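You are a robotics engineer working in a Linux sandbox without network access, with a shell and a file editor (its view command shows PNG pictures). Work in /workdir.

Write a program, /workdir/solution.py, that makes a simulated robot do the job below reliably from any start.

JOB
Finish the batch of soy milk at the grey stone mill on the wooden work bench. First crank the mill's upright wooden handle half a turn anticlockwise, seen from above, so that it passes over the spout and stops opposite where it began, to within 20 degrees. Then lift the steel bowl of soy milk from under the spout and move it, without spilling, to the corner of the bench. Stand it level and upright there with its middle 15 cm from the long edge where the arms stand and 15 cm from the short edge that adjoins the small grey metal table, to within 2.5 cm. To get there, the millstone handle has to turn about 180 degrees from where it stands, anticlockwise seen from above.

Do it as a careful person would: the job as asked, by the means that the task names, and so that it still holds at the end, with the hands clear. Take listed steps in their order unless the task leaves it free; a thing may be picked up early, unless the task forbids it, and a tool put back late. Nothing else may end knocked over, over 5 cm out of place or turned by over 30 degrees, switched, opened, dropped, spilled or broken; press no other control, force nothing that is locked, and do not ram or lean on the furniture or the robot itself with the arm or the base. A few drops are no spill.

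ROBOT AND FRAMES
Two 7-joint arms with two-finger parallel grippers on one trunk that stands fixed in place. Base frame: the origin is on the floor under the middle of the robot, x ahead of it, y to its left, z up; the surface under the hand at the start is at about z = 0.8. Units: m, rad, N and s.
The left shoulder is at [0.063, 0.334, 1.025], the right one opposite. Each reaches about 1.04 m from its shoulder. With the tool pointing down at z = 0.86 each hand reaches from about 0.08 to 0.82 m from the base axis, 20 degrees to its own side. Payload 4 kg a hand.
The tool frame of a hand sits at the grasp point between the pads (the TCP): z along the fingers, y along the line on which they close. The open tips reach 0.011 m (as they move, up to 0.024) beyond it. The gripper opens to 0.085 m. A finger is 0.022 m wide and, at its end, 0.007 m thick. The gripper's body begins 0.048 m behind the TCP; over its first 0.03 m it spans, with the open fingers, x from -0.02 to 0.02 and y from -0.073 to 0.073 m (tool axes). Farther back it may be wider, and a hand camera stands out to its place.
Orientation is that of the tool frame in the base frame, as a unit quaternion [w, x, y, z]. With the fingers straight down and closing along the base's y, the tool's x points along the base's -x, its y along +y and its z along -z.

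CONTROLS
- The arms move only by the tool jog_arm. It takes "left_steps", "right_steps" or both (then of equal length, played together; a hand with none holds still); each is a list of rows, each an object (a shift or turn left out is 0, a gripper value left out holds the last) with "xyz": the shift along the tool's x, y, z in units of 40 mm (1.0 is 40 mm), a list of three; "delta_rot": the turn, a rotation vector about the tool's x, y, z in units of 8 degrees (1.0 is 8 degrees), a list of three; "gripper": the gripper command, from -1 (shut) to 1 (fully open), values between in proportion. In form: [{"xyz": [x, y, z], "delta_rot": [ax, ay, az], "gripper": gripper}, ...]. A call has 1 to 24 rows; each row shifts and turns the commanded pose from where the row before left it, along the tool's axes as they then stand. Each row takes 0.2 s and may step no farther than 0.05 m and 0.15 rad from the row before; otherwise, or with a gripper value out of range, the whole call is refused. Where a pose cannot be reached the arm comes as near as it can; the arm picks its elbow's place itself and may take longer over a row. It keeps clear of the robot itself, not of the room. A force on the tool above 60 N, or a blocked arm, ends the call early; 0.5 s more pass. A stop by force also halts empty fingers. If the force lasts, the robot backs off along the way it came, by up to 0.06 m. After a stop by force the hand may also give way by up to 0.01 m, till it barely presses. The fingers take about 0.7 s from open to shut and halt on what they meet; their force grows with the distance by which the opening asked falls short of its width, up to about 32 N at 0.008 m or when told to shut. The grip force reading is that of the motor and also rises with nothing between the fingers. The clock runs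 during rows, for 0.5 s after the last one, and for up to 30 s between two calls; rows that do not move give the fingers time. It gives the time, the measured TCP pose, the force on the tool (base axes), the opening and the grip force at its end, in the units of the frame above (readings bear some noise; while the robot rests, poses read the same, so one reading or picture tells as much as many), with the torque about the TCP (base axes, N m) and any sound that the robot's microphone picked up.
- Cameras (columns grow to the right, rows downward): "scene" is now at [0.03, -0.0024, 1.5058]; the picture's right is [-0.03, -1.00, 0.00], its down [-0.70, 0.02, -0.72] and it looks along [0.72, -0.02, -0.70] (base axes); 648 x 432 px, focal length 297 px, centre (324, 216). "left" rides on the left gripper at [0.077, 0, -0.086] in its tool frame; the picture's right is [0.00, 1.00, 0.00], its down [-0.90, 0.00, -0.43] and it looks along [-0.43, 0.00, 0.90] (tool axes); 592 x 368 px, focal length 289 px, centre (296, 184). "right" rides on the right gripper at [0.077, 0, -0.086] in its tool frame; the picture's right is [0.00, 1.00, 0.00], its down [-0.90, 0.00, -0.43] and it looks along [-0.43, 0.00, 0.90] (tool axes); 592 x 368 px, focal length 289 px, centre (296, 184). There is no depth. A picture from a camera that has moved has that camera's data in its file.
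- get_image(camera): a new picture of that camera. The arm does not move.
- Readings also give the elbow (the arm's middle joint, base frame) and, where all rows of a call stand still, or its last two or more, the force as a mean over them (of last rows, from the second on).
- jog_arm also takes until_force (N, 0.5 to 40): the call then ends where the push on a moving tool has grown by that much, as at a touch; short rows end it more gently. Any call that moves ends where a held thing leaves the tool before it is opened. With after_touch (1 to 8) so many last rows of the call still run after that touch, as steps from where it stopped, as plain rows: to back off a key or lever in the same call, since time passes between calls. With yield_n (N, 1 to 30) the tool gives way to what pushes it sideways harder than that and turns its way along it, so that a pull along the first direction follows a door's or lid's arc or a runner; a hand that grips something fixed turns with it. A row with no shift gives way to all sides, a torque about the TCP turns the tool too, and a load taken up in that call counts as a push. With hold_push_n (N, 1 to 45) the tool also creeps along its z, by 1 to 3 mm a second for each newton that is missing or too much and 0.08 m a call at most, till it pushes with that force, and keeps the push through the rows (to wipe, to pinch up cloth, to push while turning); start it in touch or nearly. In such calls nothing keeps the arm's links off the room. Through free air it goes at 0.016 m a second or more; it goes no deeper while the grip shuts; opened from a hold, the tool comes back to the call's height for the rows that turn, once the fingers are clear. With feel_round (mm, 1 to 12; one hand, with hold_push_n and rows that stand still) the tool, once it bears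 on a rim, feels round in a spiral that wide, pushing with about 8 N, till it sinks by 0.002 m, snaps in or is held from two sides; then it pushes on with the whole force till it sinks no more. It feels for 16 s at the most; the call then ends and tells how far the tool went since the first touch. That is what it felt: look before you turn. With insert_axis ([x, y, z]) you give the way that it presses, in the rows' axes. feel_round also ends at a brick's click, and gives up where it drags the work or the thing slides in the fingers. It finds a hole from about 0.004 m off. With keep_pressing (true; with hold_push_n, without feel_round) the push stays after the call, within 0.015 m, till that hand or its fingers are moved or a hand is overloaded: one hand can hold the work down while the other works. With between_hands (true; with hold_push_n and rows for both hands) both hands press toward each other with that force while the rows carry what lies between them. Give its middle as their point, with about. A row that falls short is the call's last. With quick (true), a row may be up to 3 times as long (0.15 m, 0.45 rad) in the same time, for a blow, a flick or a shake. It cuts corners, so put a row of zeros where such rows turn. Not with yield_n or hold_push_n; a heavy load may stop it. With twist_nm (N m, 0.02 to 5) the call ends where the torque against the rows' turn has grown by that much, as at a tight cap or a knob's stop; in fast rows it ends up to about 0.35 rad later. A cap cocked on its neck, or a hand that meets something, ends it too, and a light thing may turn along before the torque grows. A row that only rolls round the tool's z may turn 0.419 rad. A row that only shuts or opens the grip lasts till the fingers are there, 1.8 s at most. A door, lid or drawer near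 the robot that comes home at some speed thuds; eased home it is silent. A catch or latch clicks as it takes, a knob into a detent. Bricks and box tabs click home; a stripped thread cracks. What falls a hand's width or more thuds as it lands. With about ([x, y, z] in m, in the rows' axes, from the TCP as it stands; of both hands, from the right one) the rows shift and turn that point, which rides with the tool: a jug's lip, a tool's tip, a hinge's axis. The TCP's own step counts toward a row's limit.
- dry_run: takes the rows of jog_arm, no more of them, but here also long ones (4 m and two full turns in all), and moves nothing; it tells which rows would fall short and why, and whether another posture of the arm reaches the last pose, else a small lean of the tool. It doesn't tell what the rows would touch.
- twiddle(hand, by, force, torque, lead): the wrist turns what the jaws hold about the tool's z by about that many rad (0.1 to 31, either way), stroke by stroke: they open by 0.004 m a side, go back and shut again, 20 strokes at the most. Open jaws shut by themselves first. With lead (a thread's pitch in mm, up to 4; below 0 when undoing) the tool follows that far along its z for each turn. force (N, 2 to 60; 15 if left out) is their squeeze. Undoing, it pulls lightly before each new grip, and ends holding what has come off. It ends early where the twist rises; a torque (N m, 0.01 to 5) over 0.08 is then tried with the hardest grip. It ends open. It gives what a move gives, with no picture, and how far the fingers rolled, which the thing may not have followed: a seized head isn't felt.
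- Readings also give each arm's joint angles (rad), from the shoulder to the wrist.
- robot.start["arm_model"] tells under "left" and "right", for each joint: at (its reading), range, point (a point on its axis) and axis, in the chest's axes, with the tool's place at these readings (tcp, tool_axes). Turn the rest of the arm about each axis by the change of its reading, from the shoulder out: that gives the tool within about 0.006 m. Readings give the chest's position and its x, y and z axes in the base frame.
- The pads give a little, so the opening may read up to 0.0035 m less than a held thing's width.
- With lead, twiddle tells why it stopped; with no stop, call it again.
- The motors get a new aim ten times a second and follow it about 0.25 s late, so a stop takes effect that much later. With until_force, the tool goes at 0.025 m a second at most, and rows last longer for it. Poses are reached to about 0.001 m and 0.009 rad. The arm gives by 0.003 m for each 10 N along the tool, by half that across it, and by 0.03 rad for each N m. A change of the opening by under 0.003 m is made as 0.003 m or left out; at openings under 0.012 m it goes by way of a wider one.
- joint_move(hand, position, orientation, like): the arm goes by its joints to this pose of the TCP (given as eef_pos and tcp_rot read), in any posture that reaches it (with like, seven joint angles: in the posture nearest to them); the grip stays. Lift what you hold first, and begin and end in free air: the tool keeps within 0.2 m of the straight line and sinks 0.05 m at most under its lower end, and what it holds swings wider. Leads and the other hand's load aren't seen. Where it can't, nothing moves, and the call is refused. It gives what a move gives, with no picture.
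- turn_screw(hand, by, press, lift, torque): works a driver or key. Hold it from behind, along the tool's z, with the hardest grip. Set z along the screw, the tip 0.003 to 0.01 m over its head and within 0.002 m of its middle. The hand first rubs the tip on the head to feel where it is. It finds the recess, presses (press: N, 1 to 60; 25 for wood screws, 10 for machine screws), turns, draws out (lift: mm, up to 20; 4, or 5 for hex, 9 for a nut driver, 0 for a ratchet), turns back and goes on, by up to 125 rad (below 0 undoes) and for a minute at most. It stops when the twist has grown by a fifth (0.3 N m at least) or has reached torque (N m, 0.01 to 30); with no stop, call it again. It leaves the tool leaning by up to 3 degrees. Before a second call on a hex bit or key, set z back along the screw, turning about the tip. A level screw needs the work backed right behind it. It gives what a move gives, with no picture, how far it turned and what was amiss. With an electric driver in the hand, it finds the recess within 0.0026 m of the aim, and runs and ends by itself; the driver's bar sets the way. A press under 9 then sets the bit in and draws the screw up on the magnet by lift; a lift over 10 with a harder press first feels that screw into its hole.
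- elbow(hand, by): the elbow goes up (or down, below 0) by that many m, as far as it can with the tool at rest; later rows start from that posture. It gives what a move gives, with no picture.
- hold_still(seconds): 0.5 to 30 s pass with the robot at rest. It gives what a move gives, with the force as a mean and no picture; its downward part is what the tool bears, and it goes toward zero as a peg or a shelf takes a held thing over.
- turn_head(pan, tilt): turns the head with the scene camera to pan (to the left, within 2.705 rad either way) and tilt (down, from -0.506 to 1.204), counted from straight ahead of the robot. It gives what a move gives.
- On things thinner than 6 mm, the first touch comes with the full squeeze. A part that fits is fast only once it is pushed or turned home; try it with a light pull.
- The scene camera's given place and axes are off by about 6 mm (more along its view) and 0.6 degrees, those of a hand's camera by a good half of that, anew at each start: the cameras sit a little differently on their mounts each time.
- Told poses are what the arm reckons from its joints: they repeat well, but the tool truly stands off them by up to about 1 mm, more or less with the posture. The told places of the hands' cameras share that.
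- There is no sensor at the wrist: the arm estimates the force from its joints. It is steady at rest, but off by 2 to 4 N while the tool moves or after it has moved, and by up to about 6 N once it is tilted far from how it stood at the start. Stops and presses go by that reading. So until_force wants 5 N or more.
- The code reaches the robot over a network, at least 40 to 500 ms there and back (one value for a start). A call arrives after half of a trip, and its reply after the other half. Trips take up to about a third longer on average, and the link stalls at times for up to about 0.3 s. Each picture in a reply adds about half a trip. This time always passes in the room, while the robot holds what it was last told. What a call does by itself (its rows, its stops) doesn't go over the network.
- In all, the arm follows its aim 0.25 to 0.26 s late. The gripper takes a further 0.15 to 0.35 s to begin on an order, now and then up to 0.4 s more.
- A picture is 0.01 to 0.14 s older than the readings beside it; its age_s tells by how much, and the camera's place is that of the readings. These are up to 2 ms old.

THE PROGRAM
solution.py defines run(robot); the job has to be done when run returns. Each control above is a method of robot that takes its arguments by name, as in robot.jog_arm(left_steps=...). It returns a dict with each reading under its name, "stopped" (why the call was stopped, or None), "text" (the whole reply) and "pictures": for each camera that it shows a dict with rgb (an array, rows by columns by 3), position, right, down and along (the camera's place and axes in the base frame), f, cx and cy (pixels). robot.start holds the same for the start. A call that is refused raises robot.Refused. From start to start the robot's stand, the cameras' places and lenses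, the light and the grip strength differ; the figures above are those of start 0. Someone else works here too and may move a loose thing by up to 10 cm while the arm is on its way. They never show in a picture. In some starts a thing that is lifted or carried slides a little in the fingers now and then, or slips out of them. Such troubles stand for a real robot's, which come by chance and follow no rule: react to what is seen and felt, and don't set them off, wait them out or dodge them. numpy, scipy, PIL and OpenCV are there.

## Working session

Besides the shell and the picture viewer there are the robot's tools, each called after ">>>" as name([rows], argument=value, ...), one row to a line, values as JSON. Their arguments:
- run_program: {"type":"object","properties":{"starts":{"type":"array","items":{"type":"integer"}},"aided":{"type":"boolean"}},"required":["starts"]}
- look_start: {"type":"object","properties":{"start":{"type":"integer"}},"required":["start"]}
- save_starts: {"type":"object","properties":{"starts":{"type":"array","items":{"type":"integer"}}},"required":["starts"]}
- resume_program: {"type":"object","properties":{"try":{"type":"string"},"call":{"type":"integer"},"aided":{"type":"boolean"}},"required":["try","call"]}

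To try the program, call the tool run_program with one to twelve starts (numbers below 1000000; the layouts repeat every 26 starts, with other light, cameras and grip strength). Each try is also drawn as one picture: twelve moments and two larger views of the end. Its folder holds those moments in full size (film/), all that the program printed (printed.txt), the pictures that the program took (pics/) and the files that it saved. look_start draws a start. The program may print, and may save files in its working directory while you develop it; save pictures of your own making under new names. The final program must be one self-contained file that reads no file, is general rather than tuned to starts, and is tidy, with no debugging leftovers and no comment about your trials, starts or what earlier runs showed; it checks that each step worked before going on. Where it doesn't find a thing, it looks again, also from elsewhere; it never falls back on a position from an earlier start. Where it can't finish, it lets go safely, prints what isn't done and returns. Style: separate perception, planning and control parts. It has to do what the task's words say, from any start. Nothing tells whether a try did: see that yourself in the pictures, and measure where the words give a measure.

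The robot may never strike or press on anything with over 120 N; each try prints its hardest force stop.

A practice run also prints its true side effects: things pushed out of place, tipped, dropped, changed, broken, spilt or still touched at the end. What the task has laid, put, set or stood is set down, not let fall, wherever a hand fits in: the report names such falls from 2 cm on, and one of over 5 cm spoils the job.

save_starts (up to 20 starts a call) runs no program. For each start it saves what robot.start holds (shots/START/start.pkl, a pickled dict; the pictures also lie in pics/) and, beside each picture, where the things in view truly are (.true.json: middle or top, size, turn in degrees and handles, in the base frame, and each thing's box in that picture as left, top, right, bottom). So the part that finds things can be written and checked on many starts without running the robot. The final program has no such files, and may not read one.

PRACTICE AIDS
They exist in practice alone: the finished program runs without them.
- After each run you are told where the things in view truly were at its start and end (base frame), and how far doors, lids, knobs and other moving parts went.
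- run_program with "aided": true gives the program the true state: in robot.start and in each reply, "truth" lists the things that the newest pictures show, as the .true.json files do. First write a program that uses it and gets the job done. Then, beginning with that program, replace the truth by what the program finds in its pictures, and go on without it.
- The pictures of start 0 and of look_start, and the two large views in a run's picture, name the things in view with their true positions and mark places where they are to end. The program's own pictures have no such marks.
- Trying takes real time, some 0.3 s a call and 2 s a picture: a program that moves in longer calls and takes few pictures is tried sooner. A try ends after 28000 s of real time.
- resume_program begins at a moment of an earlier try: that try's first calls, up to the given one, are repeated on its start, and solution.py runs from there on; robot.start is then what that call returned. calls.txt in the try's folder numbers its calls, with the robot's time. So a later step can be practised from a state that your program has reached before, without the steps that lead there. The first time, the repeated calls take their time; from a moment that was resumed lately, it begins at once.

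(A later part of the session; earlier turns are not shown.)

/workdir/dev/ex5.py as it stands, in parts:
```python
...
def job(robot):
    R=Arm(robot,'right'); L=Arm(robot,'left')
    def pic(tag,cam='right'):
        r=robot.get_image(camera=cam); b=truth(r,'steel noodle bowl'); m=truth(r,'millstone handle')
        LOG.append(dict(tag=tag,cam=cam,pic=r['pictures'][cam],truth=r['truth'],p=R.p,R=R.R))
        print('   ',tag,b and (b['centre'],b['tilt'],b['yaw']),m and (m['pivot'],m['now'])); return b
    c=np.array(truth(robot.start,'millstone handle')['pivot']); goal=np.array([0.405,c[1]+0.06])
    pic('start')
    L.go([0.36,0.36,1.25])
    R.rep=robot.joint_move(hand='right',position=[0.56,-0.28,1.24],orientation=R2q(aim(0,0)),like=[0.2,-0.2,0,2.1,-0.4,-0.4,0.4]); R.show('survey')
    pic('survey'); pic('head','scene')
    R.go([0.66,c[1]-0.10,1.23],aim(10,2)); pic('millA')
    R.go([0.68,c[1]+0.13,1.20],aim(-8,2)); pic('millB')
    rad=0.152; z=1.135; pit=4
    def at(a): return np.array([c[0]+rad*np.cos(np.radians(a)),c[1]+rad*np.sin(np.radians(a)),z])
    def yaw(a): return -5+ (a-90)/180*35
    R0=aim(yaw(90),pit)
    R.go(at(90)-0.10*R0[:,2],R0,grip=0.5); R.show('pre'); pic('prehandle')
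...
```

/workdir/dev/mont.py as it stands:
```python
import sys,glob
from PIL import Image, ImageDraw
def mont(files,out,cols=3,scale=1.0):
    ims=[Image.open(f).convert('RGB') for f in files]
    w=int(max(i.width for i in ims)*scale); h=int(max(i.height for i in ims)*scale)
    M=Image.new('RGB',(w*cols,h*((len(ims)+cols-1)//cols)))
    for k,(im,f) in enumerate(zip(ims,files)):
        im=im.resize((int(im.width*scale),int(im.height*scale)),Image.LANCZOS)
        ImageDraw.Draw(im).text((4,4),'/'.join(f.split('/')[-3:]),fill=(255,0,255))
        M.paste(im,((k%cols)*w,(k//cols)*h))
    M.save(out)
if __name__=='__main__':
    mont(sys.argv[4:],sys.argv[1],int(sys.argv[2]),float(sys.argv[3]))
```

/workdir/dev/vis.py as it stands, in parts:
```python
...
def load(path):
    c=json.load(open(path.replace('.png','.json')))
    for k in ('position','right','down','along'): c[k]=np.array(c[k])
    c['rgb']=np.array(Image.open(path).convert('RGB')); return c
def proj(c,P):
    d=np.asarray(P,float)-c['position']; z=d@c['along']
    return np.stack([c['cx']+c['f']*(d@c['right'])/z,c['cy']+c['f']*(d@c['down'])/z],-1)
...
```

```bash
cd /workdir; for s in 4 5 6 7 8 9 10 11 12 13; do echo -n "$s: "; grep -E "^    (bowlA|bowlC|grip|lift|carry|down|released) " runs/008_start$s/log.txt | sed -E 's/\) .*//; s/ +/ /g; s/\(//' | awk '{printf "%s %s%s%s t%s| ", $1,$2,$3,$4,$5}'; echo; done | cut -c1-330; for s in 12; do grep -E "^(survey|pre|at|grip|a[0-9]|open|down|lift|carry|STOP)" runs/008_start$s/log.txt | sed -E 's/ z \[[^]]*\]//; s/ stop None//'| cut -c1-190; done
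```

```text
4: bowlA [0.68,-0.31,0.856], t0,| bowlC [0.68,-0.31,0.856], t0,| grip [0.68,-0.311,0.856], t0,| lift [0.68,-0.311,0.877], t1,| carry [0.588,-0.29,0.877], t1,| carry [0.497,-0.27,0.878], t0,| carry [0.405,-0.251,0.877], t0,| down [0.405,-0.25,0.84], t0,| released [0.406,-0.25,0.84], t0,| 
5: bowlA [0.68,-0.26,0.856], t0,| bowlC [0.68,-0.26,0.856], t0,| grip [0.68,-0.26,0.856], t0,| lift [0.681,-0.26,0.876], t0,| carry [0.588,-0.241,0.876], t0,| carry [0.497,-0.22,0.876], t0,| carry [0.404,-0.201,0.876], t0,| down [0.405,-0.201,0.84], t0,| released [0.405,-0.2,0.84], t0,| 
6: bowlA [0.68,-0.21,0.856], t0,| bowlC [0.68,-0.21,0.856], t0,| grip [0.68,-0.21,0.856], t0,| lift [0.681,-0.211,0.878], t0,| carry [0.587,-0.191,0.878], t1,| carry [0.497,-0.171,0.878], t0,| carry [0.404,-0.15,0.878], t0,| down [0.406,-0.152,0.84], t0,| released [0.406,-0.152,0.84], t0,| 
7: bowlA [0.68,-0.31,0.856], t0,| bowlC [0.68,-0.31,0.856], t0,| grip [0.68,-0.31,0.856], t1,| lift [0.68,-0.311,0.877], t1,| carry [0.588,-0.29,0.878], t1,| carry [0.496,-0.27,0.877], t0,| carry [0.405,-0.25,0.876], t0,| down [0.405,-0.251,0.84], t0,| released [0.405,-0.25,0.84], t0,| 
8: bowlA [0.68,-0.26,0.856], t0,| bowlC [0.68,-0.26,0.856], t0,| grip [0.68,-0.26,0.856], t0,| lift [0.681,-0.262,0.877], t0,| carry [0.59,-0.241,0.877], t0,| carry [0.497,-0.221,0.877], t0,| carry [0.406,-0.201,0.877], t0,| down [0.406,-0.201,0.84], t0,| released [0.406,-0.201,0.84], t0,| 
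9: bowlA [0.68,-0.21,0.856], t0,| bowlC [0.68,-0.21,0.856], t0,| grip [0.68,-0.21,0.856], t1,| lift [0.679,-0.211,0.878], t1,| carry [0.588,-0.19,0.878], t0,| carry [0.496,-0.17,0.877], t1,| carry [0.404,-0.15,0.877], t0,| down [0.404,-0.15,0.84], t0,| released [0.404,-0.15,0.84], t0,| 
10: bowlA [0.68,-0.31,0.856], t0,| bowlC [0.68,-0.31,0.856], t0,| grip [0.68,-0.31,0.856], t0,| lift [0.68,-0.311,0.876], t0,| carry [0.589,-0.289,0.876], t0,| carry [0.496,-0.27,0.876], t0,| carry [0.404,-0.25,0.875], t0,| down [0.405,-0.25,0.84], t0,| released [0.405,-0.25,0.84], t0,| 
11: bowlA [0.68,-0.26,0.856], t0,| bowlC [0.68,-0.26,0.856], t0,| grip [0.68,-0.261,0.856], t0,| lift [0.68,-0.262,0.878], t0,| carry [0.588,-0.242,0.878], t0,| carry [0.497,-0.22,0.878], t0,| carry [0.404,-0.202,0.878], t0,| down [0.405,-0.2,0.84], t0,| released [0.405,-0.201,0.84], t0,| 
12: bowlA [0.68,-0.21,0.856], t0,| bowlC [0.68,-0.21,0.856], t0,| grip [0.68,-0.21,0.856], t0,| lift [0.68,-0.208,0.87], t0,| carry [0.592,-0.187,0.864], t2,| carry [0.499,-0.166,0.863], t2,| carry [0.409,-0.144,0.855], t2,| down [0.407,-0.143,0.84], t1,| released [0.408,-0.143,0.84], t0,| 
13: bowlA [0.68,-0.31,0.856], t0,| bowlC [0.68,-0.31,0.856], t0,| grip [0.68,-0.311,0.856], t0,| lift [0.681,-0.311,0.876], t0,| carry [0.589,-0.29,0.877], t0,| carry [0.497,-0.271,0.877], t1,| carry [0.405,-0.25,0.878], t0,| down [0.406,-0.25,0.84], t0,| released [0.406,-0.25,0.84], t0,| 
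survey t 13.7 p [0.5603, -0.2803, 1.2403] F [-1.1, -0.3, 0.2] T [-0.3, 0.12, 0.21] w 0.0852 g 0.0 q [0.11, -0.099, -0.127, 2.37, -0.361, -0.728, 0.264]
pre t 21.2 p [0.8246, -0.0472, 1.1428] F [-0.6, -1.2, 0.0] T [-0.17, -0.12, 0.31] w 0.0644 g 0.1 q [0.735, 0.759, 0.246, 1.393, -1.11, -0.709, 0.733]
at t 24.1 p [0.9266, -0.0582, 1.1353] F [-1.1, -0.2, -0.7] T [-0.32, -0.05, 0.18] w 0.0639 g 0.1 q [0.592, 0.944, 0.253, 1.012, -1.258, -0.522, 0.941]
grip t 25.7 p [0.9265, -0.0583, 1.1346] F [-1.3, -0.2, -0.5] T [-0.42, 0.21, 0.09] w 0.0245 g 29.8 q [0.592, 0.946, 0.253, 1.012, -1.26, -0.522, 0.941]
a120 t 27.5 p [0.851, -0.076, 1.1346] F [3.1, 2.7, -0.5] T [-0.01, -0.14, 0.37] w 0.0245 g 29.9 q [0.571, 0.738, 0.18, 1.445, -0.74, -0.609, 0.482]
a150 t 29.3 p [0.7925, -0.1256, 1.1346] F [-0.2, 7.2, -0.9] T [-0.08, -0.01, 0.46] w 0.0245 g 29.4 q [0.389, 0.578, 0.049, 1.763, -0.314, -0.712, 0.199]
a180 t 31.1 p [0.7674, -0.2008, 1.1346] F [-13.3, 4.6, -1.2] T [-0.1, -0.11, 0.79] w 0.0245 g 29.8 q [0.084, 0.508, -0.059, 1.909, 0.154, -0.771, -0.073]
a210 t 33.0 p [0.7916, -0.2844, 1.1344] F [-9.7, 0.4, 0.0] T [-0.11, -0.01, 0.53] w 0.0245 g 30.4 q [-0.227, 0.569, -0.141, 1.799, 0.642, -0.785, -0.368]
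a240 t 34.8 p [0.8494, -0.3382, 1.1344] F [-9.2, 0.0, -0.4] T [-0.11, -0.05, 0.58] w 0.0245 g 29.8 q [-0.38, 0.726, -0.19, 1.484, 1.072, -0.77, -0.703]
a270 t 36.6 p [0.9254, -0.3577, 1.1343] F [-7.9, 0.1, -1.5] T [0.1, -0.12, 0.5] w 0.0257 g 28.0 q [-0.365, 0.941, -0.147, 1.016, 1.428, -0.808, -1.121]
open t 38.4 p [0.9252, -0.3575, 1.1342] F [-1.7, -2.2, -1.7] T [0.04, -0.15, 0.32] w 0.0639 g 0.1 q [-0.365, 0.939, -0.148, 1.019, 1.426, -0.806, -1.117]
down t 53.0 p [0.4507, -0.2396, 1.1499] F [-0.7, 0.8, 0.2] T [-0.18, -0.08, 0.04] w 0.0639 g 0.0 q [-0.182, 0.253, -0.565, 1.276, 0.14, 1.651, 2.779]
pre t 57.0 p [0.6389, -0.3327, 0.9911] F [-2.2, -1.9, -1.4] T [0.25, -0.28, 0.11] w 0.0473 g 0.1 q [-0.44, 0.7, -0.49, 1.171, -0.045, 1.248, 2.904]
at t 61.1 p [0.6538, -0.293, 0.8778] F [-2.9, 0.2, 0.9] T [-0.01, -0.3, -0.1] w 0.0473 g 0.1 q [-0.365, 0.826, -0.475, 1.321, 0.002, 0.953, 2.875]
grip t 62.8 p [0.6537, -0.2928, 0.8778] F [-2.5, 1.0, 0.9] T [-0.04, -0.27, -0.09] w 0.0027 g 25.3 q [-0.365, 0.826, -0.475, 1.319, 0.003, 0.953, 2.873]
lift t 64.3 p [0.6536, -0.2931, 0.8988] F [-1.4, -1.0, -3.8] T [-0.14, -0.06, -0.02] w 0.0027 g 25.4 q [-0.37, 0.805, -0.485, 1.288, -0.003, 1.011, 2.866]
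carry t 66.7 p [0.5615, -0.2737, 0.9011] F [-3.3, -1.0, -2.9] T [-0.09, -0.34, -0.03] w 0.0027 g 25.4 q [-0.492, 0.642, -0.613, 1.66, 0.012, 0.817, 2.817]
carry t 69.0 p [0.4692, -0.2532, 0.9002] F [-0.7, 0.0, -3.4] T [-0.25, -0.05, 0.06] w 0.0027 g 25.8 q [-0.604, 0.496, -0.735, 1.965, -0.01, 0.667, 2.791]
carry t 71.3 p [0.3793, -0.2328, 0.8996] F [-1.9, -2.2, -3.7] T [0.08, -0.18, -0.05] w 0.0027 g 26.0 q [-0.808, 0.379, -0.984, 2.232, -0.021, 0.536, 2.728]
STOP stopped in row 7 (right hand): the force on the tool changed by as much as was asked; the commanded pose now lies on the row's line, as far along as the tool got
down t 73.6 p [0.3784, -0.2333, 0.8829] F [-2.9, -1.5, -0.5] T [0.01, -0.24, -0.03] w 0.0027 g 25.9 q [-0.768, 0.424, -0.942, 2.258, 0.014, 0.473, 2.714] stop stopped in row 7 (right hand): 
open t 75.0 p [0.3784, -0.2333, 0.8829] F [-2.7, -0.9, -0.2] T [0.1, -0.32, -0.08] w 0.0381 g 0.1 q [-0.77, 0.422, -0.944, 2.26, 0.014, 0.473, 2.714]
```

```bash
cd /workdir/dev; cat > data.py <<'EOF'
import pickle,glob,numpy as np
def logs(pat='/workdir/runs/00[78]_*'):
    for d in sorted(glob.glob(pat)):
        try: L=pickle.load(open(d+'/log.pkl','rb'))
        except FileNotFoundError: continue
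        yield d.split('/')[-1],L
def thing(e,name):
    for t in e['truth']:
        if t['name']==name: return t
EOF
cat > calib.py <<'EOF'
from data import *; from vis import *
def maps(rgb,sig=0.9,s0=4):
    im=cv2.GaussianBlur(rgb.astype(np.float32),(0,0),sig)
    gx=cv2.Sobel(im,cv2.CV_32F,1,0)/8; gy=cv2.Sobel(im,cv2.CV_32F,0,1)/8
    xx,yy,xy=(gx*gx).mean(2),(gy*gy).mean(2),(gx*gy).mean(2); n=xx+yy+s0**2
    return (xx-yy)/n,2*xy/n
def scoremap(c,ctr,rs,hs,angs):
    A,B=maps(c['rgb'],s0=8)
    R,H,T=np.meshgrid(rs,hs,angs)
    f=lambda T: proj(c,np.stack([ctr[0]+R*np.cos(T),ctr[1]+R*np.sin(T),H],-1))
    u=f(T); t=f(T+1e-3)-u; th=np.arctan2(t[...,1],t[...,0])+np.pi/2
    x=np.clip(u[...,0].astype(int),0,A.shape[1]-1); y=np.clip(u[...,1].astype(int),0,A.shape[0]-1)
    return (A[y,x]*np.cos(2*th)+B[y,x]*np.sin(2*th)).mean(-1)
from scipy.ndimage import maximum_filter
def peaks(M,rs,hs,n=10):
    I=np.argwhere((M==maximum_filter(M,7))); I=sorted(I,key=lambda i:-M[tuple(i)])[:n]
    return [(round(rs[j],4),round(hs[i],4),round(float(M[i,j]),2)) for i,j in I]
rs=np.arange(0.02,0.18,0.001); hs=np.arange(0.93,1.2,0.001)
M1=0;M2=0;n=0;Bm=0;nb=0
rb=np.arange(0.03,0.11,0.0005); hb=np.arange(-0.09,0.02,0.0005)
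for name,L in logs('/workdir/runs/008*'):
    for e in L:
        if e['tag'] in('survey','millA','millB'):
            p=thing(e,'millstone handle')['pivot']
            M1=M1+scoremap(e['pic'],p,rs,hs,np.radians(np.arange(95,266,5))); M2=M2+scoremap(e['pic'],p,rs,hs,np.radians(np.arange(-85,86,5))); n+=1
        if e['tag'] in('bowlA','bowlB','bowlC','released','end'):
            b=thing(e,'steel noodle bowl')
            Bm=Bm+scoremap(e['pic'],b['centre'],rb,hb+b['foot_top_z'][1],np.radians(np.arange(0,360,5))); nb+=1
for t,M in (('front',M1),('back',M2),('all',(M1+M2)/2)): print(t,[tuple(map(float,p)) for p in peaks(M/n,rs,hs)])
print('bowl',[tuple(map(float,p)) for p in peaks(Bm/nb,rb,hb,6)])
EOF
python3 calib.py; python3 mont.py /tmp/m.png 4 0.7 $(for s in 4 7 9 12; do ls ../runs/008_start$s/pics/*right.png | grep -v /000_ | sed -n '2,4p;7p'; done)
```

```text
front [(0.076, 1.183, 0.54), (0.148, 0.983, 0.47), (0.039, 1.08, 0.39), (0.16, 0.974, 0.38), (0.111, 1.08, 0.37), (0.054, 1.173, 0.36), (0.16, 0.987, 0.36), (0.043, 1.169, 0.34), (0.034, 1.166, 0.32), (0.144, 0.962, 0.28)]
back [(0.075, 1.185, 0.42), (0.045, 1.194, 0.28), (0.025, 1.199, 0.24), (0.043, 1.019, 0.21), (0.129, 1.169, 0.2), (0.165, 0.952, 0.2), (0.176, 0.941, 0.2), (0.168, 0.944, 0.19), (0.025, 1.031, 0.19), (0.165, 0.974, 0.19)]
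all [(0.077, 1.184, 0.47), (0.148, 0.983, 0.3), (0.162, 0.977, 0.27), (0.111, 1.081, 0.25), (0.158, 0.984, 0.25), (0.154, 0.963, 0.24), (0.042, 1.083, 0.21), (0.111, 0.971, 0.2), (0.141, 0.958, 0.19), (0.021, 1.07, 0.19)]
bowl [(0.052, -0.075, 0.38), (0.054, -0.077, 0.38), (0.0975, -0.0015, 0.38), (0.0975, -0.005, 0.37), (0.073, -0.064, 0.15), (0.0645, -0.0705, 0.15)]
```

View /tmp/m.png

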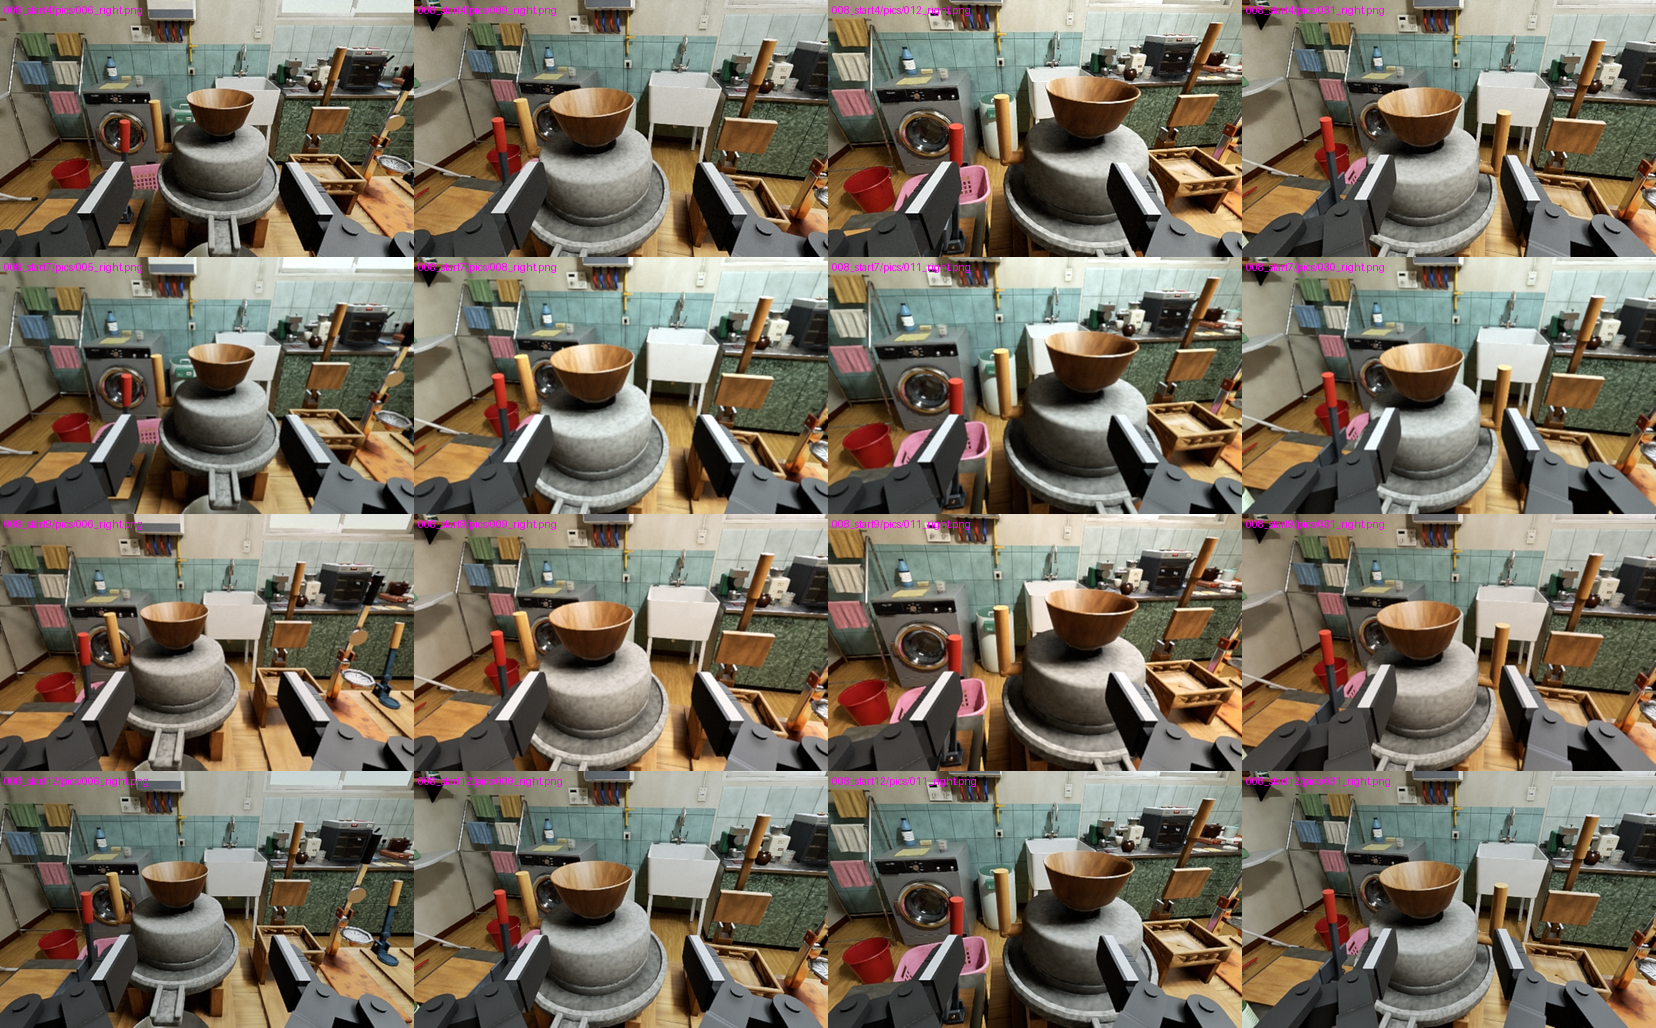

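```bash
cd /workdir/dev; cat > p0_head.py <<'EOF'
"""Crank the stone mill half a turn, then stand the bowl of soy milk on the bench corner.

Parts: geometry helpers, perception (known shapes fitted to the edges in the pictures),
planning (hand poses), control (arm motion) and the job itself.
"""
from collections import namedtuple

import cv2
import numpy as np
from scipy.ndimage import map_coordinates
from scipy.optimize import least_squares
from scipy.spatial.transform import Rotation

# What the job asks for.
CRANK_TURN = np.pi
EDGE_DISTANCE = 0.15
BENCH_Z = 0.80

# Shapes of the things (m). Heights on the mill count from the hopper's rim.
HOPPER_HEIGHT = 0.384           # hopper rim over the bench top
MILL_CIRCLES = (                # radius, height, half of the arc that faces a viewer
    (0.076, 0.0, np.pi),        # hopper rim
    (0.111, -0.103, 2.3),       # top of the runner stone
    (0.148, -0.201, 1.7),       # basin rim, inside
    (0.160, -0.207, 1.7),       # basin rim, outside
)
CRANK_RADIUS = 0.152
HANDLE_RADIUS = 0.0125
HANDLE_TOP = -0.015
HANDLE_FOOT = -0.12
BOWL_RADIUS = 0.096
BOWL_HEIGHT = 0.079
BOWL_WALL_LEAN = np.radians(20.5)
MILK_RADIUS = 0.052
MILK_DEPTH = 0.072              # milk surface under the rim
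BOARD_THICKNESS = 0.016         # the mill's base board

UP = np.array([0.0, 0.0, 1.0])


class Unfinished(Exception):
    """A step of the job could not be completed."""


# ---------------------------------------------------------------- geometry

Pose = namedtuple("Pose", "position axes")
Bowl = namedtuple("Bowl", "centre normal")      # middle and normal of the rim
Corner = namedtuple("Corner", "point yaw")      # yaw: direction of the short edge


def unit(vector):
    vector = np.asarray(vector, float)
    return vector / np.linalg.norm(vector, axis=-1, keepdims=True)


def heading(angle):
    """Level unit vector(s) at the given angle(s) from the base's x axis."""
    angle = np.asarray(angle, float)
    return np.stack([np.cos(angle), np.sin(angle), np.zeros_like(angle)], axis=-1)


def bearing(vector):
    return float(np.arctan2(vector[1], vector[0]))


def wrap(angle):
    return (angle + np.pi) % (2 * np.pi) - np.pi


def axes_from(z, x):
    """Right-handed axes (columns) with the given z, and x as near the given one as can be."""
    z = unit(z)
    x = unit(x - z * np.dot(x, z))
    return np.column_stack([x, np.cross(z, x), z])


def circle(centre, radius, angles, normal=UP):
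    """Points and tangents of a circle."""
    axes = axes_from(normal, heading(0.0))
    return centre + radius * heading(angles) @ axes.T, heading(angles + np.pi / 2) @ axes.T


def join(curves):
    return np.concatenate([c[0] for c in curves]), np.concatenate([c[1] for c in curves])


def grid(xs, ys, zs):
    return np.stack(np.meshgrid(xs, ys, zs, indexing="ij"), axis=-1).reshape(-1, 3)


EOF
cat > p1_perception.py <<'EOF'
# -------------------------------------------------------------- perception

class View:
    """A picture with its camera; opening is the gap between the fingers that show in it."""

    def __init__(self, picture, opening=None):
        self.position = np.asarray(picture["position"], float)
        self.axes = np.array([picture[k] for k in ("right", "down", "along")], float)
        self.focal = float(picture["f"])
        self.centre = np.array([picture["cx"], picture["cy"]], float)
        self.opening = opening
        self.rgb = cv2.GaussianBlur(np.asarray(picture["rgb"], np.float32), (0, 0), 0.8)
        self.size = np.array(self.rgb.shape[1::-1])
        red, _, blue = np.moveaxis(self.rgb, -1, 0)
        self.warmth = (red - blue) / (red + blue + 20.0)
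        self.fine = self._edge_tensor(self.rgb)
        xx, yy, xy = self._edge_tensor(cv2.GaussianBlur(self.rgb, (0, 0), 1.0))
        self.direction = np.stack([xx - yy, 2 * xy]) / (xx + yy + 16.0)

    @staticmethod
    def _edge_tensor(rgb):
        gx = cv2.Sobel(rgb, cv2.CV_32F, 1, 0, scale=1 / 8)
        gy = cv2.Sobel(rgb, cv2.CV_32F, 0, 1, scale=1 / 8)
        return (gx * gx).mean(-1), (gy * gy).mean(-1), (gx * gy).mean(-1)

    def project(self, points):
        local = (points - self.position) @ self.axes.T
        return self.centre + self.focal * local[..., :2] / np.maximum(local[..., 2:], 1e-3)

    def outline(self, points, tangents):
        """Pixels of a curve in space, and its normals in the picture."""
        pixels = self.project(points)
        along = self.project(points + 1e-4 * tangents) - pixels
        return pixels, unit(np.stack([-along[..., 1], along[..., 0] + 1e-12], axis=-1))

    def shows(self, pixels):
        """Which pixels lie in the picture and are not covered by the fingers."""
        seen = np.all((pixels > 3) & (pixels < self.size - 3), axis=-1)
        if self.opening is not None:
            offset = (pixels - self.centre) / self.focal
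            seen &= (offset[..., 1] < 0.10) | (np.abs(offset[..., 0]) < 3.9 * self.opening - 0.02)
        return seen

    def nearest(self, image, pixels):
        index = np.clip(pixels, 0, self.size - 1).astype(int)
        return image[index[..., 1], index[..., 0]]

    @staticmethod
    def sample(image, pixels):
        return map_coordinates(image, [pixels[..., 1] - 0.5, pixels[..., 0] - 0.5],
                               order=1, mode="nearest")

    def agreement(self, points, tangents):
        """How well edges run along a curve, from -1 to 1; hidden stretches count little."""
        pixels, normals = self.outline(points, tangents)
        nx, ny = normals[..., 0], normals[..., 1]
        score = (self.nearest(self.direction[0], pixels) * (nx * nx - ny * ny)
                 + self.nearest(self.direction[1], pixels) * 2 * nx * ny)
        seen = self.shows(pixels)
        return (score * seen).sum(-1) / np.maximum(seen.sum(-1), 0.7 * seen.shape[-1])

    def snap(self, points, tangents, reach):
        """For each curve point the edge pixel within reach across it, its normal, and if found."""
        pixels, normals = self.outline(points, tangents)
        offsets = np.arange(-reach - 0.5, reach + 0.6, 0.25)
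        line = pixels[:, None] + offsets[:, None] * normals[:, None]
        xx, yy, xy = (self.sample(image, line) for image in self.fine)
        nx, ny = normals[:, :1], normals[:, 1:]
        across = xx * nx * nx + yy * ny * ny + 2 * xy * nx * ny
        strength = np.sqrt(np.maximum(2 * across - xx - yy, 0))
        peak = np.zeros(strength.shape, bool)
        peak[:, 1:-1] = (strength[:, 1:-1] >= strength[:, :-2]) & (strength[:, 1:-1] > strength[:, 2:])
        merit = peak * (strength > 2.5) * np.sqrt(strength) * np.exp(-0.5 * (offsets / reach) ** 2)
        best = merit.argmax(1)
        rows = np.arange(len(best))
        return line[rows, best], normals, (merit[rows, best] > 0) & self.shows(pixels)


def fit_outline(views, outline, guess, slack, reaches=(5, 4, 3, 2)):
    """Adjust the parameters of outline(parameters, view) until it lies on the views' edges.

    slack tells how far each parameter may be expected to differ from the guess.
    """
    guess = np.asarray(guess, float)
    parameters = guess
    for reach in reaches:
        matches = [view.snap(*outline(parameters, view), reach) for view in views]

        def misfit(trial, matches=matches):
            parts = [((view.project(outline(trial, view)[0]) - edge) * normals).sum(-1)[found]
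                     for view, (edge, normals, found) in zip(views, matches)]
            return np.concatenate(parts + [(trial - guess) / slack])

        parameters = least_squares(misfit, parameters, x_scale=slack, loss="cauchy",
                                   f_scale=0.35 * reach).x
    return parameters


def mean_agreement(views, outline, parameters):
    return float(np.mean([view.agreement(*outline(parameters, view)) for view in views]))


def best_places(view, places, curve, count, apart):
    """The places, well apart, to which a curve can be shifted so that it best meets edges."""
    points, tangents = curve
    scores = np.concatenate([view.agreement(batch[:, None] + points, tangents)
                             for batch in np.array_split(places, len(places) // 2000 + 1)])
    best = []
    for _ in range(count):
        best.append(places[scores.argmax()])
        scores[np.linalg.norm(places - best[-1], axis=1) < apart] = -np.inf
    return best


def mill_outline(top, view, spacing=0.07):
    """Circles of the mill whose hopper rim has its middle at top."""
    facing = bearing(view.position - top)
    return join([circle(top + height * UP, radius, facing + np.arange(-arc, arc, spacing))
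                 for radius, height, arc in MILL_CIRCLES])


def looks_like_mill(view, top):
    """Whether a wooden hopper stands on a grey stone there."""
    front = bearing(view.position - top) + np.linspace(-0.8, 0.8, 15)
    hopper, stone = (
        np.median(view.nearest(view.warmth, view.project(circle(top + height * UP, radius, front)[0])))
        for radius, height in ((0.066, -0.03), (0.111, -0.13)))
    return hopper - stone > 0.15 and abs(stone) < 0.2


def fit_mill(views, guess):
    """Middle of the hopper's rim, which lies on the mill's axis, or None."""
    top = fit_outline(views, mill_outline, guess, np.full(3, 0.02))
    if mean_agreement(views, mill_outline, top) > 0.35 and looks_like_mill(views[-1], top):
        return top
    return None


def find_mill(view):
    """Search the bench ahead for the mill."""
    places = grid(np.arange(0.70, 1.10, 0.006), np.arange(-0.75, 0.35, 0.006),
                  BENCH_Z + HOPPER_HEIGHT + np.array([-0.006, 0.0, 0.006]))
    places = places[view.shows(view.project(places))]
    if len(places) == 0:
        return None
    middle = places.mean(0)
    points, tangents = mill_outline(middle, view, spacing=0.2)
    for place in best_places(view, places, (points - middle, tangents), 5, 0.03):
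        top = fit_mill([view], place)
        if top is not None:
            return top
    return None


def handle_outline(tip, view):
    """Both sides and the far half of the top of the upright handle that ends at tip."""
    away = bearing(tip - view.position)
    shaft = tip + np.linspace(-0.008, HANDLE_FOOT - HANDLE_TOP, 20)[:, None] * UP
    sides = [(shaft + HANDLE_RADIUS * heading(away + side * np.pi / 2), np.tile(UP, (len(shaft), 1)))
             for side in (-1, 1)]
    return join(sides + [circle(tip, HANDLE_RADIUS, away + np.linspace(-1.0, 1.0, 9))])


def looks_like_handle(view, tip):
    """Whether an upright of light wood shows there."""
    pixels = view.project(tip + np.linspace(-0.005, -0.07, 15)[:, None] * UP)
    red, green, _ = np.median(view.nearest(view.rgb, pixels), axis=0)
    return np.median(view.nearest(view.warmth, pixels)) > 0.15 and green > 0.4 * red


def find_handle(views, top):
    """Middle of the top end of the handle, searched all round the mill, or None."""
    tips = top + HANDLE_TOP * UP + CRANK_RADIUS * heading(np.radians(np.arange(0, 360, 1.0)))
    scores = np.array([[view.agreement(*handle_outline(tip, view)) * looks_like_handle(view, tip)
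                        for view in views] for tip in tips]).mean(1)
    guess = tips[scores.argmax()]
    tip = fit_outline(views, handle_outline, guess, np.array([0.004, 0.004, 0.002]), (4, 3, 2))
    on_crank = abs(np.linalg.norm((tip - top)[:2]) - CRANK_RADIUS) < 0.012
    if on_crank and mean_agreement(views, handle_outline, tip) > 0.5:
        return tip
    return None


def bowl_from(parameters):
    return Bowl(parameters[:3], unit([parameters[3], parameters[4], 1.0]))


def bowl_outline(parameters, _view=None, spacing=0.07):
    """Rim and milk line of a bowl: middle of the rim, then the x and y slopes of its axis."""
    bowl = bowl_from(parameters)
    return join([
        circle(bowl.centre, BOWL_RADIUS, np.arange(0, 2 * np.pi, spacing), bowl.normal),
        circle(bowl.centre - MILK_DEPTH * bowl.normal, MILK_RADIUS, np.arange(0, 2 * np.pi, 2 * spacing)),
    ])


def looks_like_bowl(view, bowl):
    """Whether the inside of that rim is colourless steel with something white in it."""
    rings = [circle(bowl.centre, share * BOWL_RADIUS, np.arange(0, 2 * np.pi, 0.15), bowl.normal)[0]
             for share in np.arange(0.1, 0.95, 0.1)]
    pixels = view.project(np.concatenate(rings))
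    pixels = pixels[view.shows(pixels)]
    if len(pixels) < 100:
        return False
    colourless = np.mean(np.abs(view.nearest(view.warmth, pixels)) < 0.2)
    return colourless > 0.8 and np.percentile(view.nearest(view.rgb, pixels).min(-1), 92) > 130


def fit_bowl(views, guess, reaches=(5, 4, 3, 2)):
    """The bowl near a guess of it, and how well it meets the edges, or (None, 0)."""
    start = np.r_[guess.centre, guess.normal[:2] / guess.normal[2]]
    parameters = fit_outline(views, bowl_outline, start, np.array([0.02, 0.02, 0.01, 0.03, 0.03]), reaches)
    bowl = bowl_from(parameters)
    score = mean_agreement(views, bowl_outline, parameters)
    return (bowl, score) if score > 0.4 and looks_like_bowl(views[-1], bowl) else (None, 0.0)


def find_bowl(view, near=None, within=0.14):
    """Search for the standing bowl near a point, or anywhere on the bench within reach."""
    step = float(np.clip(2.5 * (view.position[2] - BENCH_Z - BOWL_HEIGHT) / view.focal, 0.002, 0.005))
    low, high = ((0.25, -0.75), (0.90, 0.25)) if near is None else (near[:2] - within, near[:2] + within)
    places = grid(np.arange(low[0], high[0], step), np.arange(low[1], high[1], step),
                  BENCH_Z + BOWL_HEIGHT + BOARD_THICKNESS * np.array([0.0, 0.5, 1.0]))
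    pixels = view.project(places)
    places = places[view.shows(pixels) & (np.abs(view.nearest(view.warmth, pixels)) < 0.25)]
    if len(places) == 0:
        return None
    fits = [fit_bowl([view], Bowl(place, UP), (7, 5, 4, 3, 2))
            for place in best_places(view, places, bowl_outline(np.zeros(5), spacing=0.2), 4, 0.012)]
    return max(fits, key=lambda fit: fit[1])[0]


def corner_outline(parameters, _view=None):
    """The bench's near edge and its short left edge, from the corner at (x, y, yaw)."""
    corner = np.array([parameters[0], parameters[1], BENCH_Z])
    run = np.linspace(0.015, 0.28, 30)[:, None]
    return join([(corner + run * way, np.tile(way, (len(run), 1)))
                 for way in heading(parameters[2] + np.array([-np.pi / 2, 0.0]))])


def corner_contrast(view, corners, yaw):
    """How much lighter the bench is than what lies just beyond the weaker of its two edges."""
    points, _ = corner_outline([0.0, 0.0, yaw])
    inward = np.repeat(heading(yaw + np.array([0.0, -np.pi / 2])), len(points) // 2, axis=0)
    edge = corners[:, None] + (points * [1, 1, 0])[::3]
    inside, outside = (view.project(edge + side * 0.008 * inward[::3]) for side in (1, -1))
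    red = view.rgb[..., 0] + 20.0
    step = np.clip(np.log(view.nearest(red, inside) / view.nearest(red, outside)), -0.5, 0.5)
    step *= view.shows(inside) & view.shows(outside)
    return step.reshape(len(corners), 2, -1).mean(-1).min(-1)


def looks_like_corner(view, corner):
    """Whether wood lies inside the short edge and the grey table beyond it."""
    along = corner.point + np.linspace(0.05, 0.28, 20)[:, None] * heading(corner.yaw)
    left = heading(corner.yaw + np.pi / 2)
    wood, table = (np.median(view.nearest(view.warmth, view.project(along + offset * left)))
                   for offset in (-0.015, 0.07))
    return wood - table > 0.04 and abs(table) < 0.15


def find_corner(view):
    """The bench corner next to the grey table, or None."""
    places = grid(np.arange(0.10, 0.45, 0.006), np.arange(-0.50, 0.40, 0.006), [BENCH_Z])
    yaws = np.radians(np.arange(-15, 15.1, 1.5))
    scores = np.array([corner_contrast(view, places, yaw) for yaw in yaws])
    turn, place = np.unravel_index(scores.argmax(), scores.shape)
    x, y, yaw = fit_outline([view], corner_outline, np.r_[places[place, :2], yaws[turn]],
                            np.array([0.02, 0.02, 0.05]), (7, 5, 3, 2))
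    corner = Corner(np.array([x, y, BENCH_Z]), yaw)
    sharp = view.agreement(*corner_outline([x, y, yaw])) > 0.6
    return corner if scores.max() > 0.2 and sharp and looks_like_corner(view, corner) else None


EOF
cat p0_head.py p1_perception.py > per.py; cat > test1.py <<'EOF'
from per import *; from data import *; import time,sys,json
np.set_printoptions(precision=1,suppress=True,linewidth=200)
for name,L in logs('/workdir/runs/008*'):
    E={}
    for e in L: E.setdefault(e['tag'],e)
    piv=np.array(thing(E['survey'],'millstone handle')['pivot']); T=np.r_[piv[:2],1.184]
    V={k:View(E[k]['pic'],0.085 if k not in('prehandle','posthandle','millC') else 0.064) for k in ('survey','millA','millB','prehandle','posthandle','millC')}
    t=time.time(); top=find_mill(V['survey']); t1=time.time()-t
    if top is None: print(name,'no mill'); continue
    top2=fit_mill([V['survey'],V['millA'],V['millB']],top)
    t=time.time(); h=find_handle([V['survey'],V['millA'],V['millB']],top2); t2=time.time()-t
    h2=find_handle([V['millB'],V['prehandle']],top2)
    h3=find_handle([V['posthandle'],V['millC']],top2)
    H=np.array([piv[0],piv[1]+0.152,1.169]); H3=np.array(thing(E['millC'],'millstone handle')['handles'][0]); H3[2]=1.169
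    f=lambda a,b: None if a is None else (a-b)*1000
    print(name,f(top,T),f(top2,T),'%.2f'%mean_agreement([V['survey']],mill_outline,top),'%.2f'%mean_agreement([V['millB']],mill_outline,top2),'| h',f(h,H),f(h2,H),f(h3,H3),'%.2f %.2f'%(mean_agreement([V['survey'],V['millA'],V['millB']],handle_outline,h),mean_agreement([V['posthandle'],V['millC']],handle_outline,h3)),'t %.1f %.1f'%(t1,t2))
EOF
python3 test1.py
```

```text
Traceback (most recent call last):
  File "/workdir/dev/test1.py", line 11, in <module>
    t=time.time(); h=find_handle([V['survey'],V['millA'],V['millB']],top2); t2=time.time()-t
                     ~~~~~~~~~~~^^^^^^^^^^^^^^^^^^^^^^^^^^^^^^^^^^^^^^^^^^
  File "/workdir/dev/per.py", line 264, in find_handle
    tips = top + HANDLE_TOP * UP + CRANK_RADIUS * heading(np.radians(np.arange(0, 360, 1.0)))
           ~~~~^~~~~~~~~~~~~~~~~
TypeError: unsupported operand type(s) for +: 'NoneType' and 'float'
```

```bash
cd /workdir/dev; cat > test0.py <<'EOF'
from per import *; from data import *; from PIL import Image
def draw(pic,view,curves,s=2):
    im=cv2.resize(pic['rgb'],None,fx=s,fy=s,interpolation=cv2.INTER_CUBIC)
    for P in curves:
        u=view.project(P)
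        for a,ok in zip(u,view.shows(u)): cv2.circle(im,(int(a[0]*s),int(a[1]*s)),1,(255,0,255) if ok else (0,255,255),-1)
    return im
if __name__=='__main__':
  name,L=next(logs('/workdir/runs/008*'))
  E={}
  for e in L: E.setdefault(e['tag'],e)
  V=[View(E[k]['pic'],0.085) for k in ('survey','millA','millB')]
  top=find_mill(V[0]); print(top)
  t2=fit_outline(V,mill_outline,top,np.full(3,0.02)); print(t2,[v.agreement(*mill_outline(t2,v)) for v in V],[looks_like_mill(v,t2) for v in V])
  Image.fromarray(np.hstack([draw(E[k]['pic'],v,[mill_outline(t2,v)[0]],3)[250:,500:1400] for k,v in zip(('survey','millB'),V[::2])])).save('/tmp/o.png')
EOF
python3 test0.py
```

```text
[ 0.92912972 -0.30829688  1.17999091]
[ 0.92718714 -0.30887771  1.18136071] [np.float64(0.7786771149426011), np.float64(0.7983677184288983), np.float64(0.6603007668960965)] [np.True_, np.True_, np.False_]
```

View /tmp/o.png

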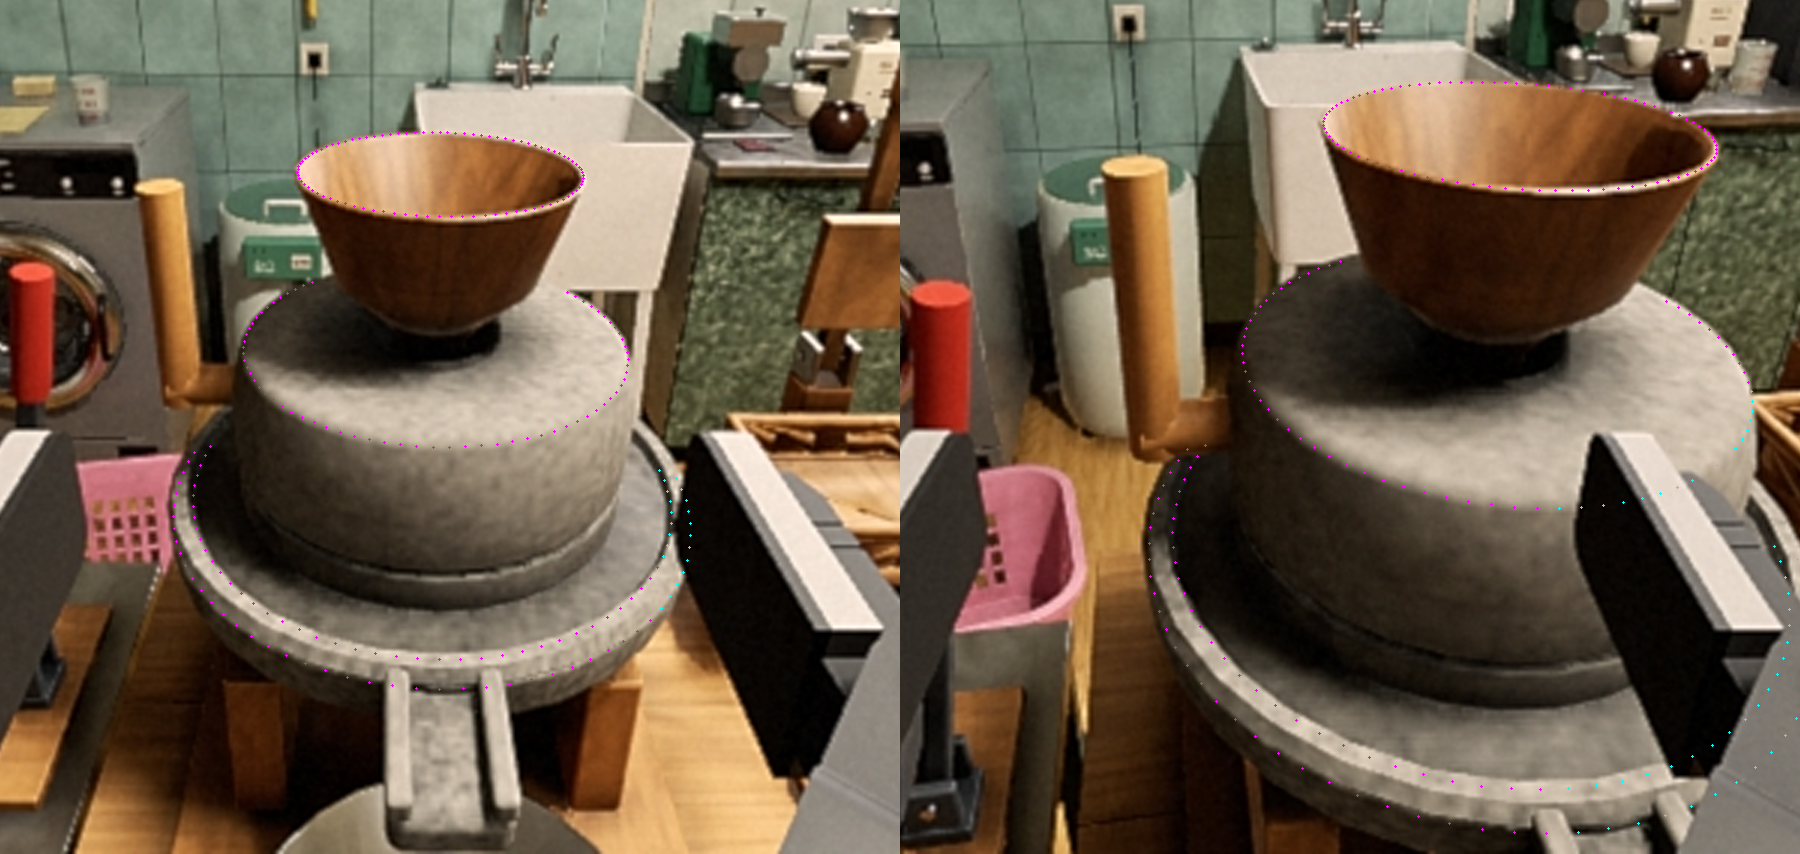

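```bash
cd /workdir/dev; python3 - <<'EOF'
s=open('p1_perception.py').read()
s=s.replace("for radius, height in ((0.066, -0.03), (0.111, -0.13)))\n    return hopper - stone > 0.15 and abs(stone) < 0.2","for radius, height in ((0.066, -0.03), (0.09, -0.103)))\n    return hopper - stone > 0.15 and abs(stone) < 0.25")
open('p1_perception.py','w').write(s)
EOF
cat p0_head.py p1_perception.py > per.py; python3 test1.py; cat > calib2.py <<'EOF'
from per import *; from data import *
np.set_printoptions(precision=4,suppress=True,linewidth=200)
C=[(0.076,0,np.pi),(0.111,-0.103,2.3),(0.148,-0.201,1.7),(0.160,-0.203,1.3),(0.112,-0.184,1.1)]
def ol(x,view):
    top=x[:3]; f=bearing(view.position-top); sh=x[3:].reshape(-1,2)
    return join([circle(top+(h*(k>0))*UP,r,f+np.arange(-c[2],c[2],0.05)) for k,((r,h),c) in enumerate(zip(sh,C))])
def bo(x,view):
    return join([circle(x[:3],x[3],np.arange(0,6.28,0.05)),circle(x[:3]-x[5]*UP,x[4],np.arange(0,6.28,0.07))])
X=[];Y=[]
for name,L in logs('/workdir/runs/008*'):
    E={}
    for e in L: E.setdefault(e['tag'],e)
    piv=np.array(thing(E['survey'],'millstone handle')['pivot'])
    V=[View(E[k]['pic'],0.085) for k in ('survey','millA','millB','posthandle','millC')]
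    top=fit_mill(V[:3],find_mill(V[0]))
    x=fit_outline(V,ol,np.r_[top,np.array(C)[:,:2].ravel()],np.r_[[0.02]*3,[0.003]*10],(4,3,2,2))
    x[:2]-=piv[:2]; X.append(x)
    b=thing(E['bowlA'],'steel noodle bowl'); c=np.r_[b['centre'][:2],0.895]
    V=[View(E[k]['pic'],w) for k,w in (('bowlA',0.085),('bowlB',0.047),('bowlC',0.047))]
    y=fit_outline(V,bo,np.r_[c,0.096,0.052,0.072],np.full(6,0.01),(9,7,5,4,3,2)); y[:3]-=c; Y.append(y)
print(np.mean(X,0));print(np.std(X,0)); print(np.array(Y)); print(np.mean(Y,0))
EOF
python3 calib2.py
```

```text
008_start10 [ 4.1  1.7 -4. ] [ 2.2  1.1 -2.6] 0.81 0.66 | h [10.7  1.8 -0.6] [3.6 0.4 1.5] [ 2.2  1.8 -6.4] 0.86 0.74 t 0.5 0.3
008_start11 [1.6 1.5 1.7] [1.7 1.7 1.8] 0.77 0.72 | h [8.8 1.8 3.8] [4.7 1.4 4.2] [ 1.5  3.1 -2.7] 0.77 0.78 t 0.4 0.3
008_start12 [ 5.3  1.4 -7. ] [ 6.1  1.8 -7.5] 0.75 0.67 | h [ 4.8  0.8 -2.7] [ 9.3  0.9 -4.5] [  3.    3.2 -11.5] 0.82 0.74 t 0.4 0.3
008_start13 [ 0.7  0.2 -3.4] [-0.3 -0.3 -1.9] 0.81 0.70 | h [ 2.2 -0.6  3.1] [ 4.7 -1.   2.2] [-0.3 -0.5 -2.7] 0.87 0.65 t 0.4 0.3
008_start4 [-2.7 -0.4  0. ] [-3.9 -0.9  0.5] 0.79 0.75 | h [7.6 0.4 1.5] [ 0.2 -0.1  3.7] [-1.9 -2.4  0.4] 0.85 0.69 t 0.4 0.3
008_start5 [ 3.9  0.4 -9.2] [ 4.5  0.9 -9.6] 0.79 0.73 | h [ 2.6  0.1 -5.1] [ 5.2  0.1 -6.3] [  1.7   1.4 -14.3] 0.84 0.75 t 0.4 0.3
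008_start6 [-6.8 -3.1  2.3] [-6.8 -3.6  2.5] 0.78 0.72 | h [-3.2 -2.2  5.7] [-6.2 -2.8  7.1] [-1.9 -4.1  1.4] 0.87 0.73 t 0.4 0.3
008_start7 [ 4.  -0.3  1.6] [ 2.1 -0.5  2.7] 0.80 0.71 | h [11.7  0.   4.7] [ 7.1 -0.6  5.1] [ 0.6 -0.7  5. ] 0.87 0.76 t 0.4 0.3
008_start8 [ 2.2  0.6 -8.8] [ 2.2  0.4 -8.8] 0.79 0.70 | h [ 7.8  0.2 -7.1] [ 4.2 -0.7 -5.9] [  1.9   1.4 -13.4] 0.81 0.79 t 0.4 0.3
008_start9 [-2.   1.6  3. ] [-1.1  1.8  2. ] 0.76 0.68 | h [-1.8  1.4  7.1] [-1.5  0.4  6.9] [2.  0.6 5.3] 0.84 0.79 t 0.5 0.3
[ 0.0008  0.0003  1.1812  0.0769 -0.      0.1122 -0.1019  0.1497 -0.1942  0.162  -0.2036  0.1135 -0.1795]
[0.0023 0.0016 0.0046 0.0007 0.     0.0005 0.0007 0.0006 0.0009 0.0009 0.0009 0.0007 0.001 ]
[[-0.0014 -0.0018 -0.0037  0.0962  0.0509  0.0696]
 [-0.0059 -0.0013 -0.0026  0.0959  0.0506  0.0693]
 [ 0.0051 -0.0026 -0.0074  0.0972  0.0514  0.0699]
 [-0.0041 -0.0008 -0.0004  0.0966  0.0517  0.0712]
 [-0.0012  0.0027  0.0021  0.0981  0.0524  0.0723]
 [ 0.0067 -0.0013 -0.0064  0.0978  0.0516  0.0705]
 [-0.0051  0.003   0.0049  0.0965  0.0517  0.0715]
 [-0.002   0.0023 -0.0018  0.097   0.0515  0.0697]
 [ 0.0067  0.0002 -0.005   0.0977  0.0516  0.0703]
 [-0.0044 -0.0008  0.0006  0.0964  0.0511  0.0695]]
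[-0.0006 -0.     -0.002   0.0969  0.0515  0.0704]
```

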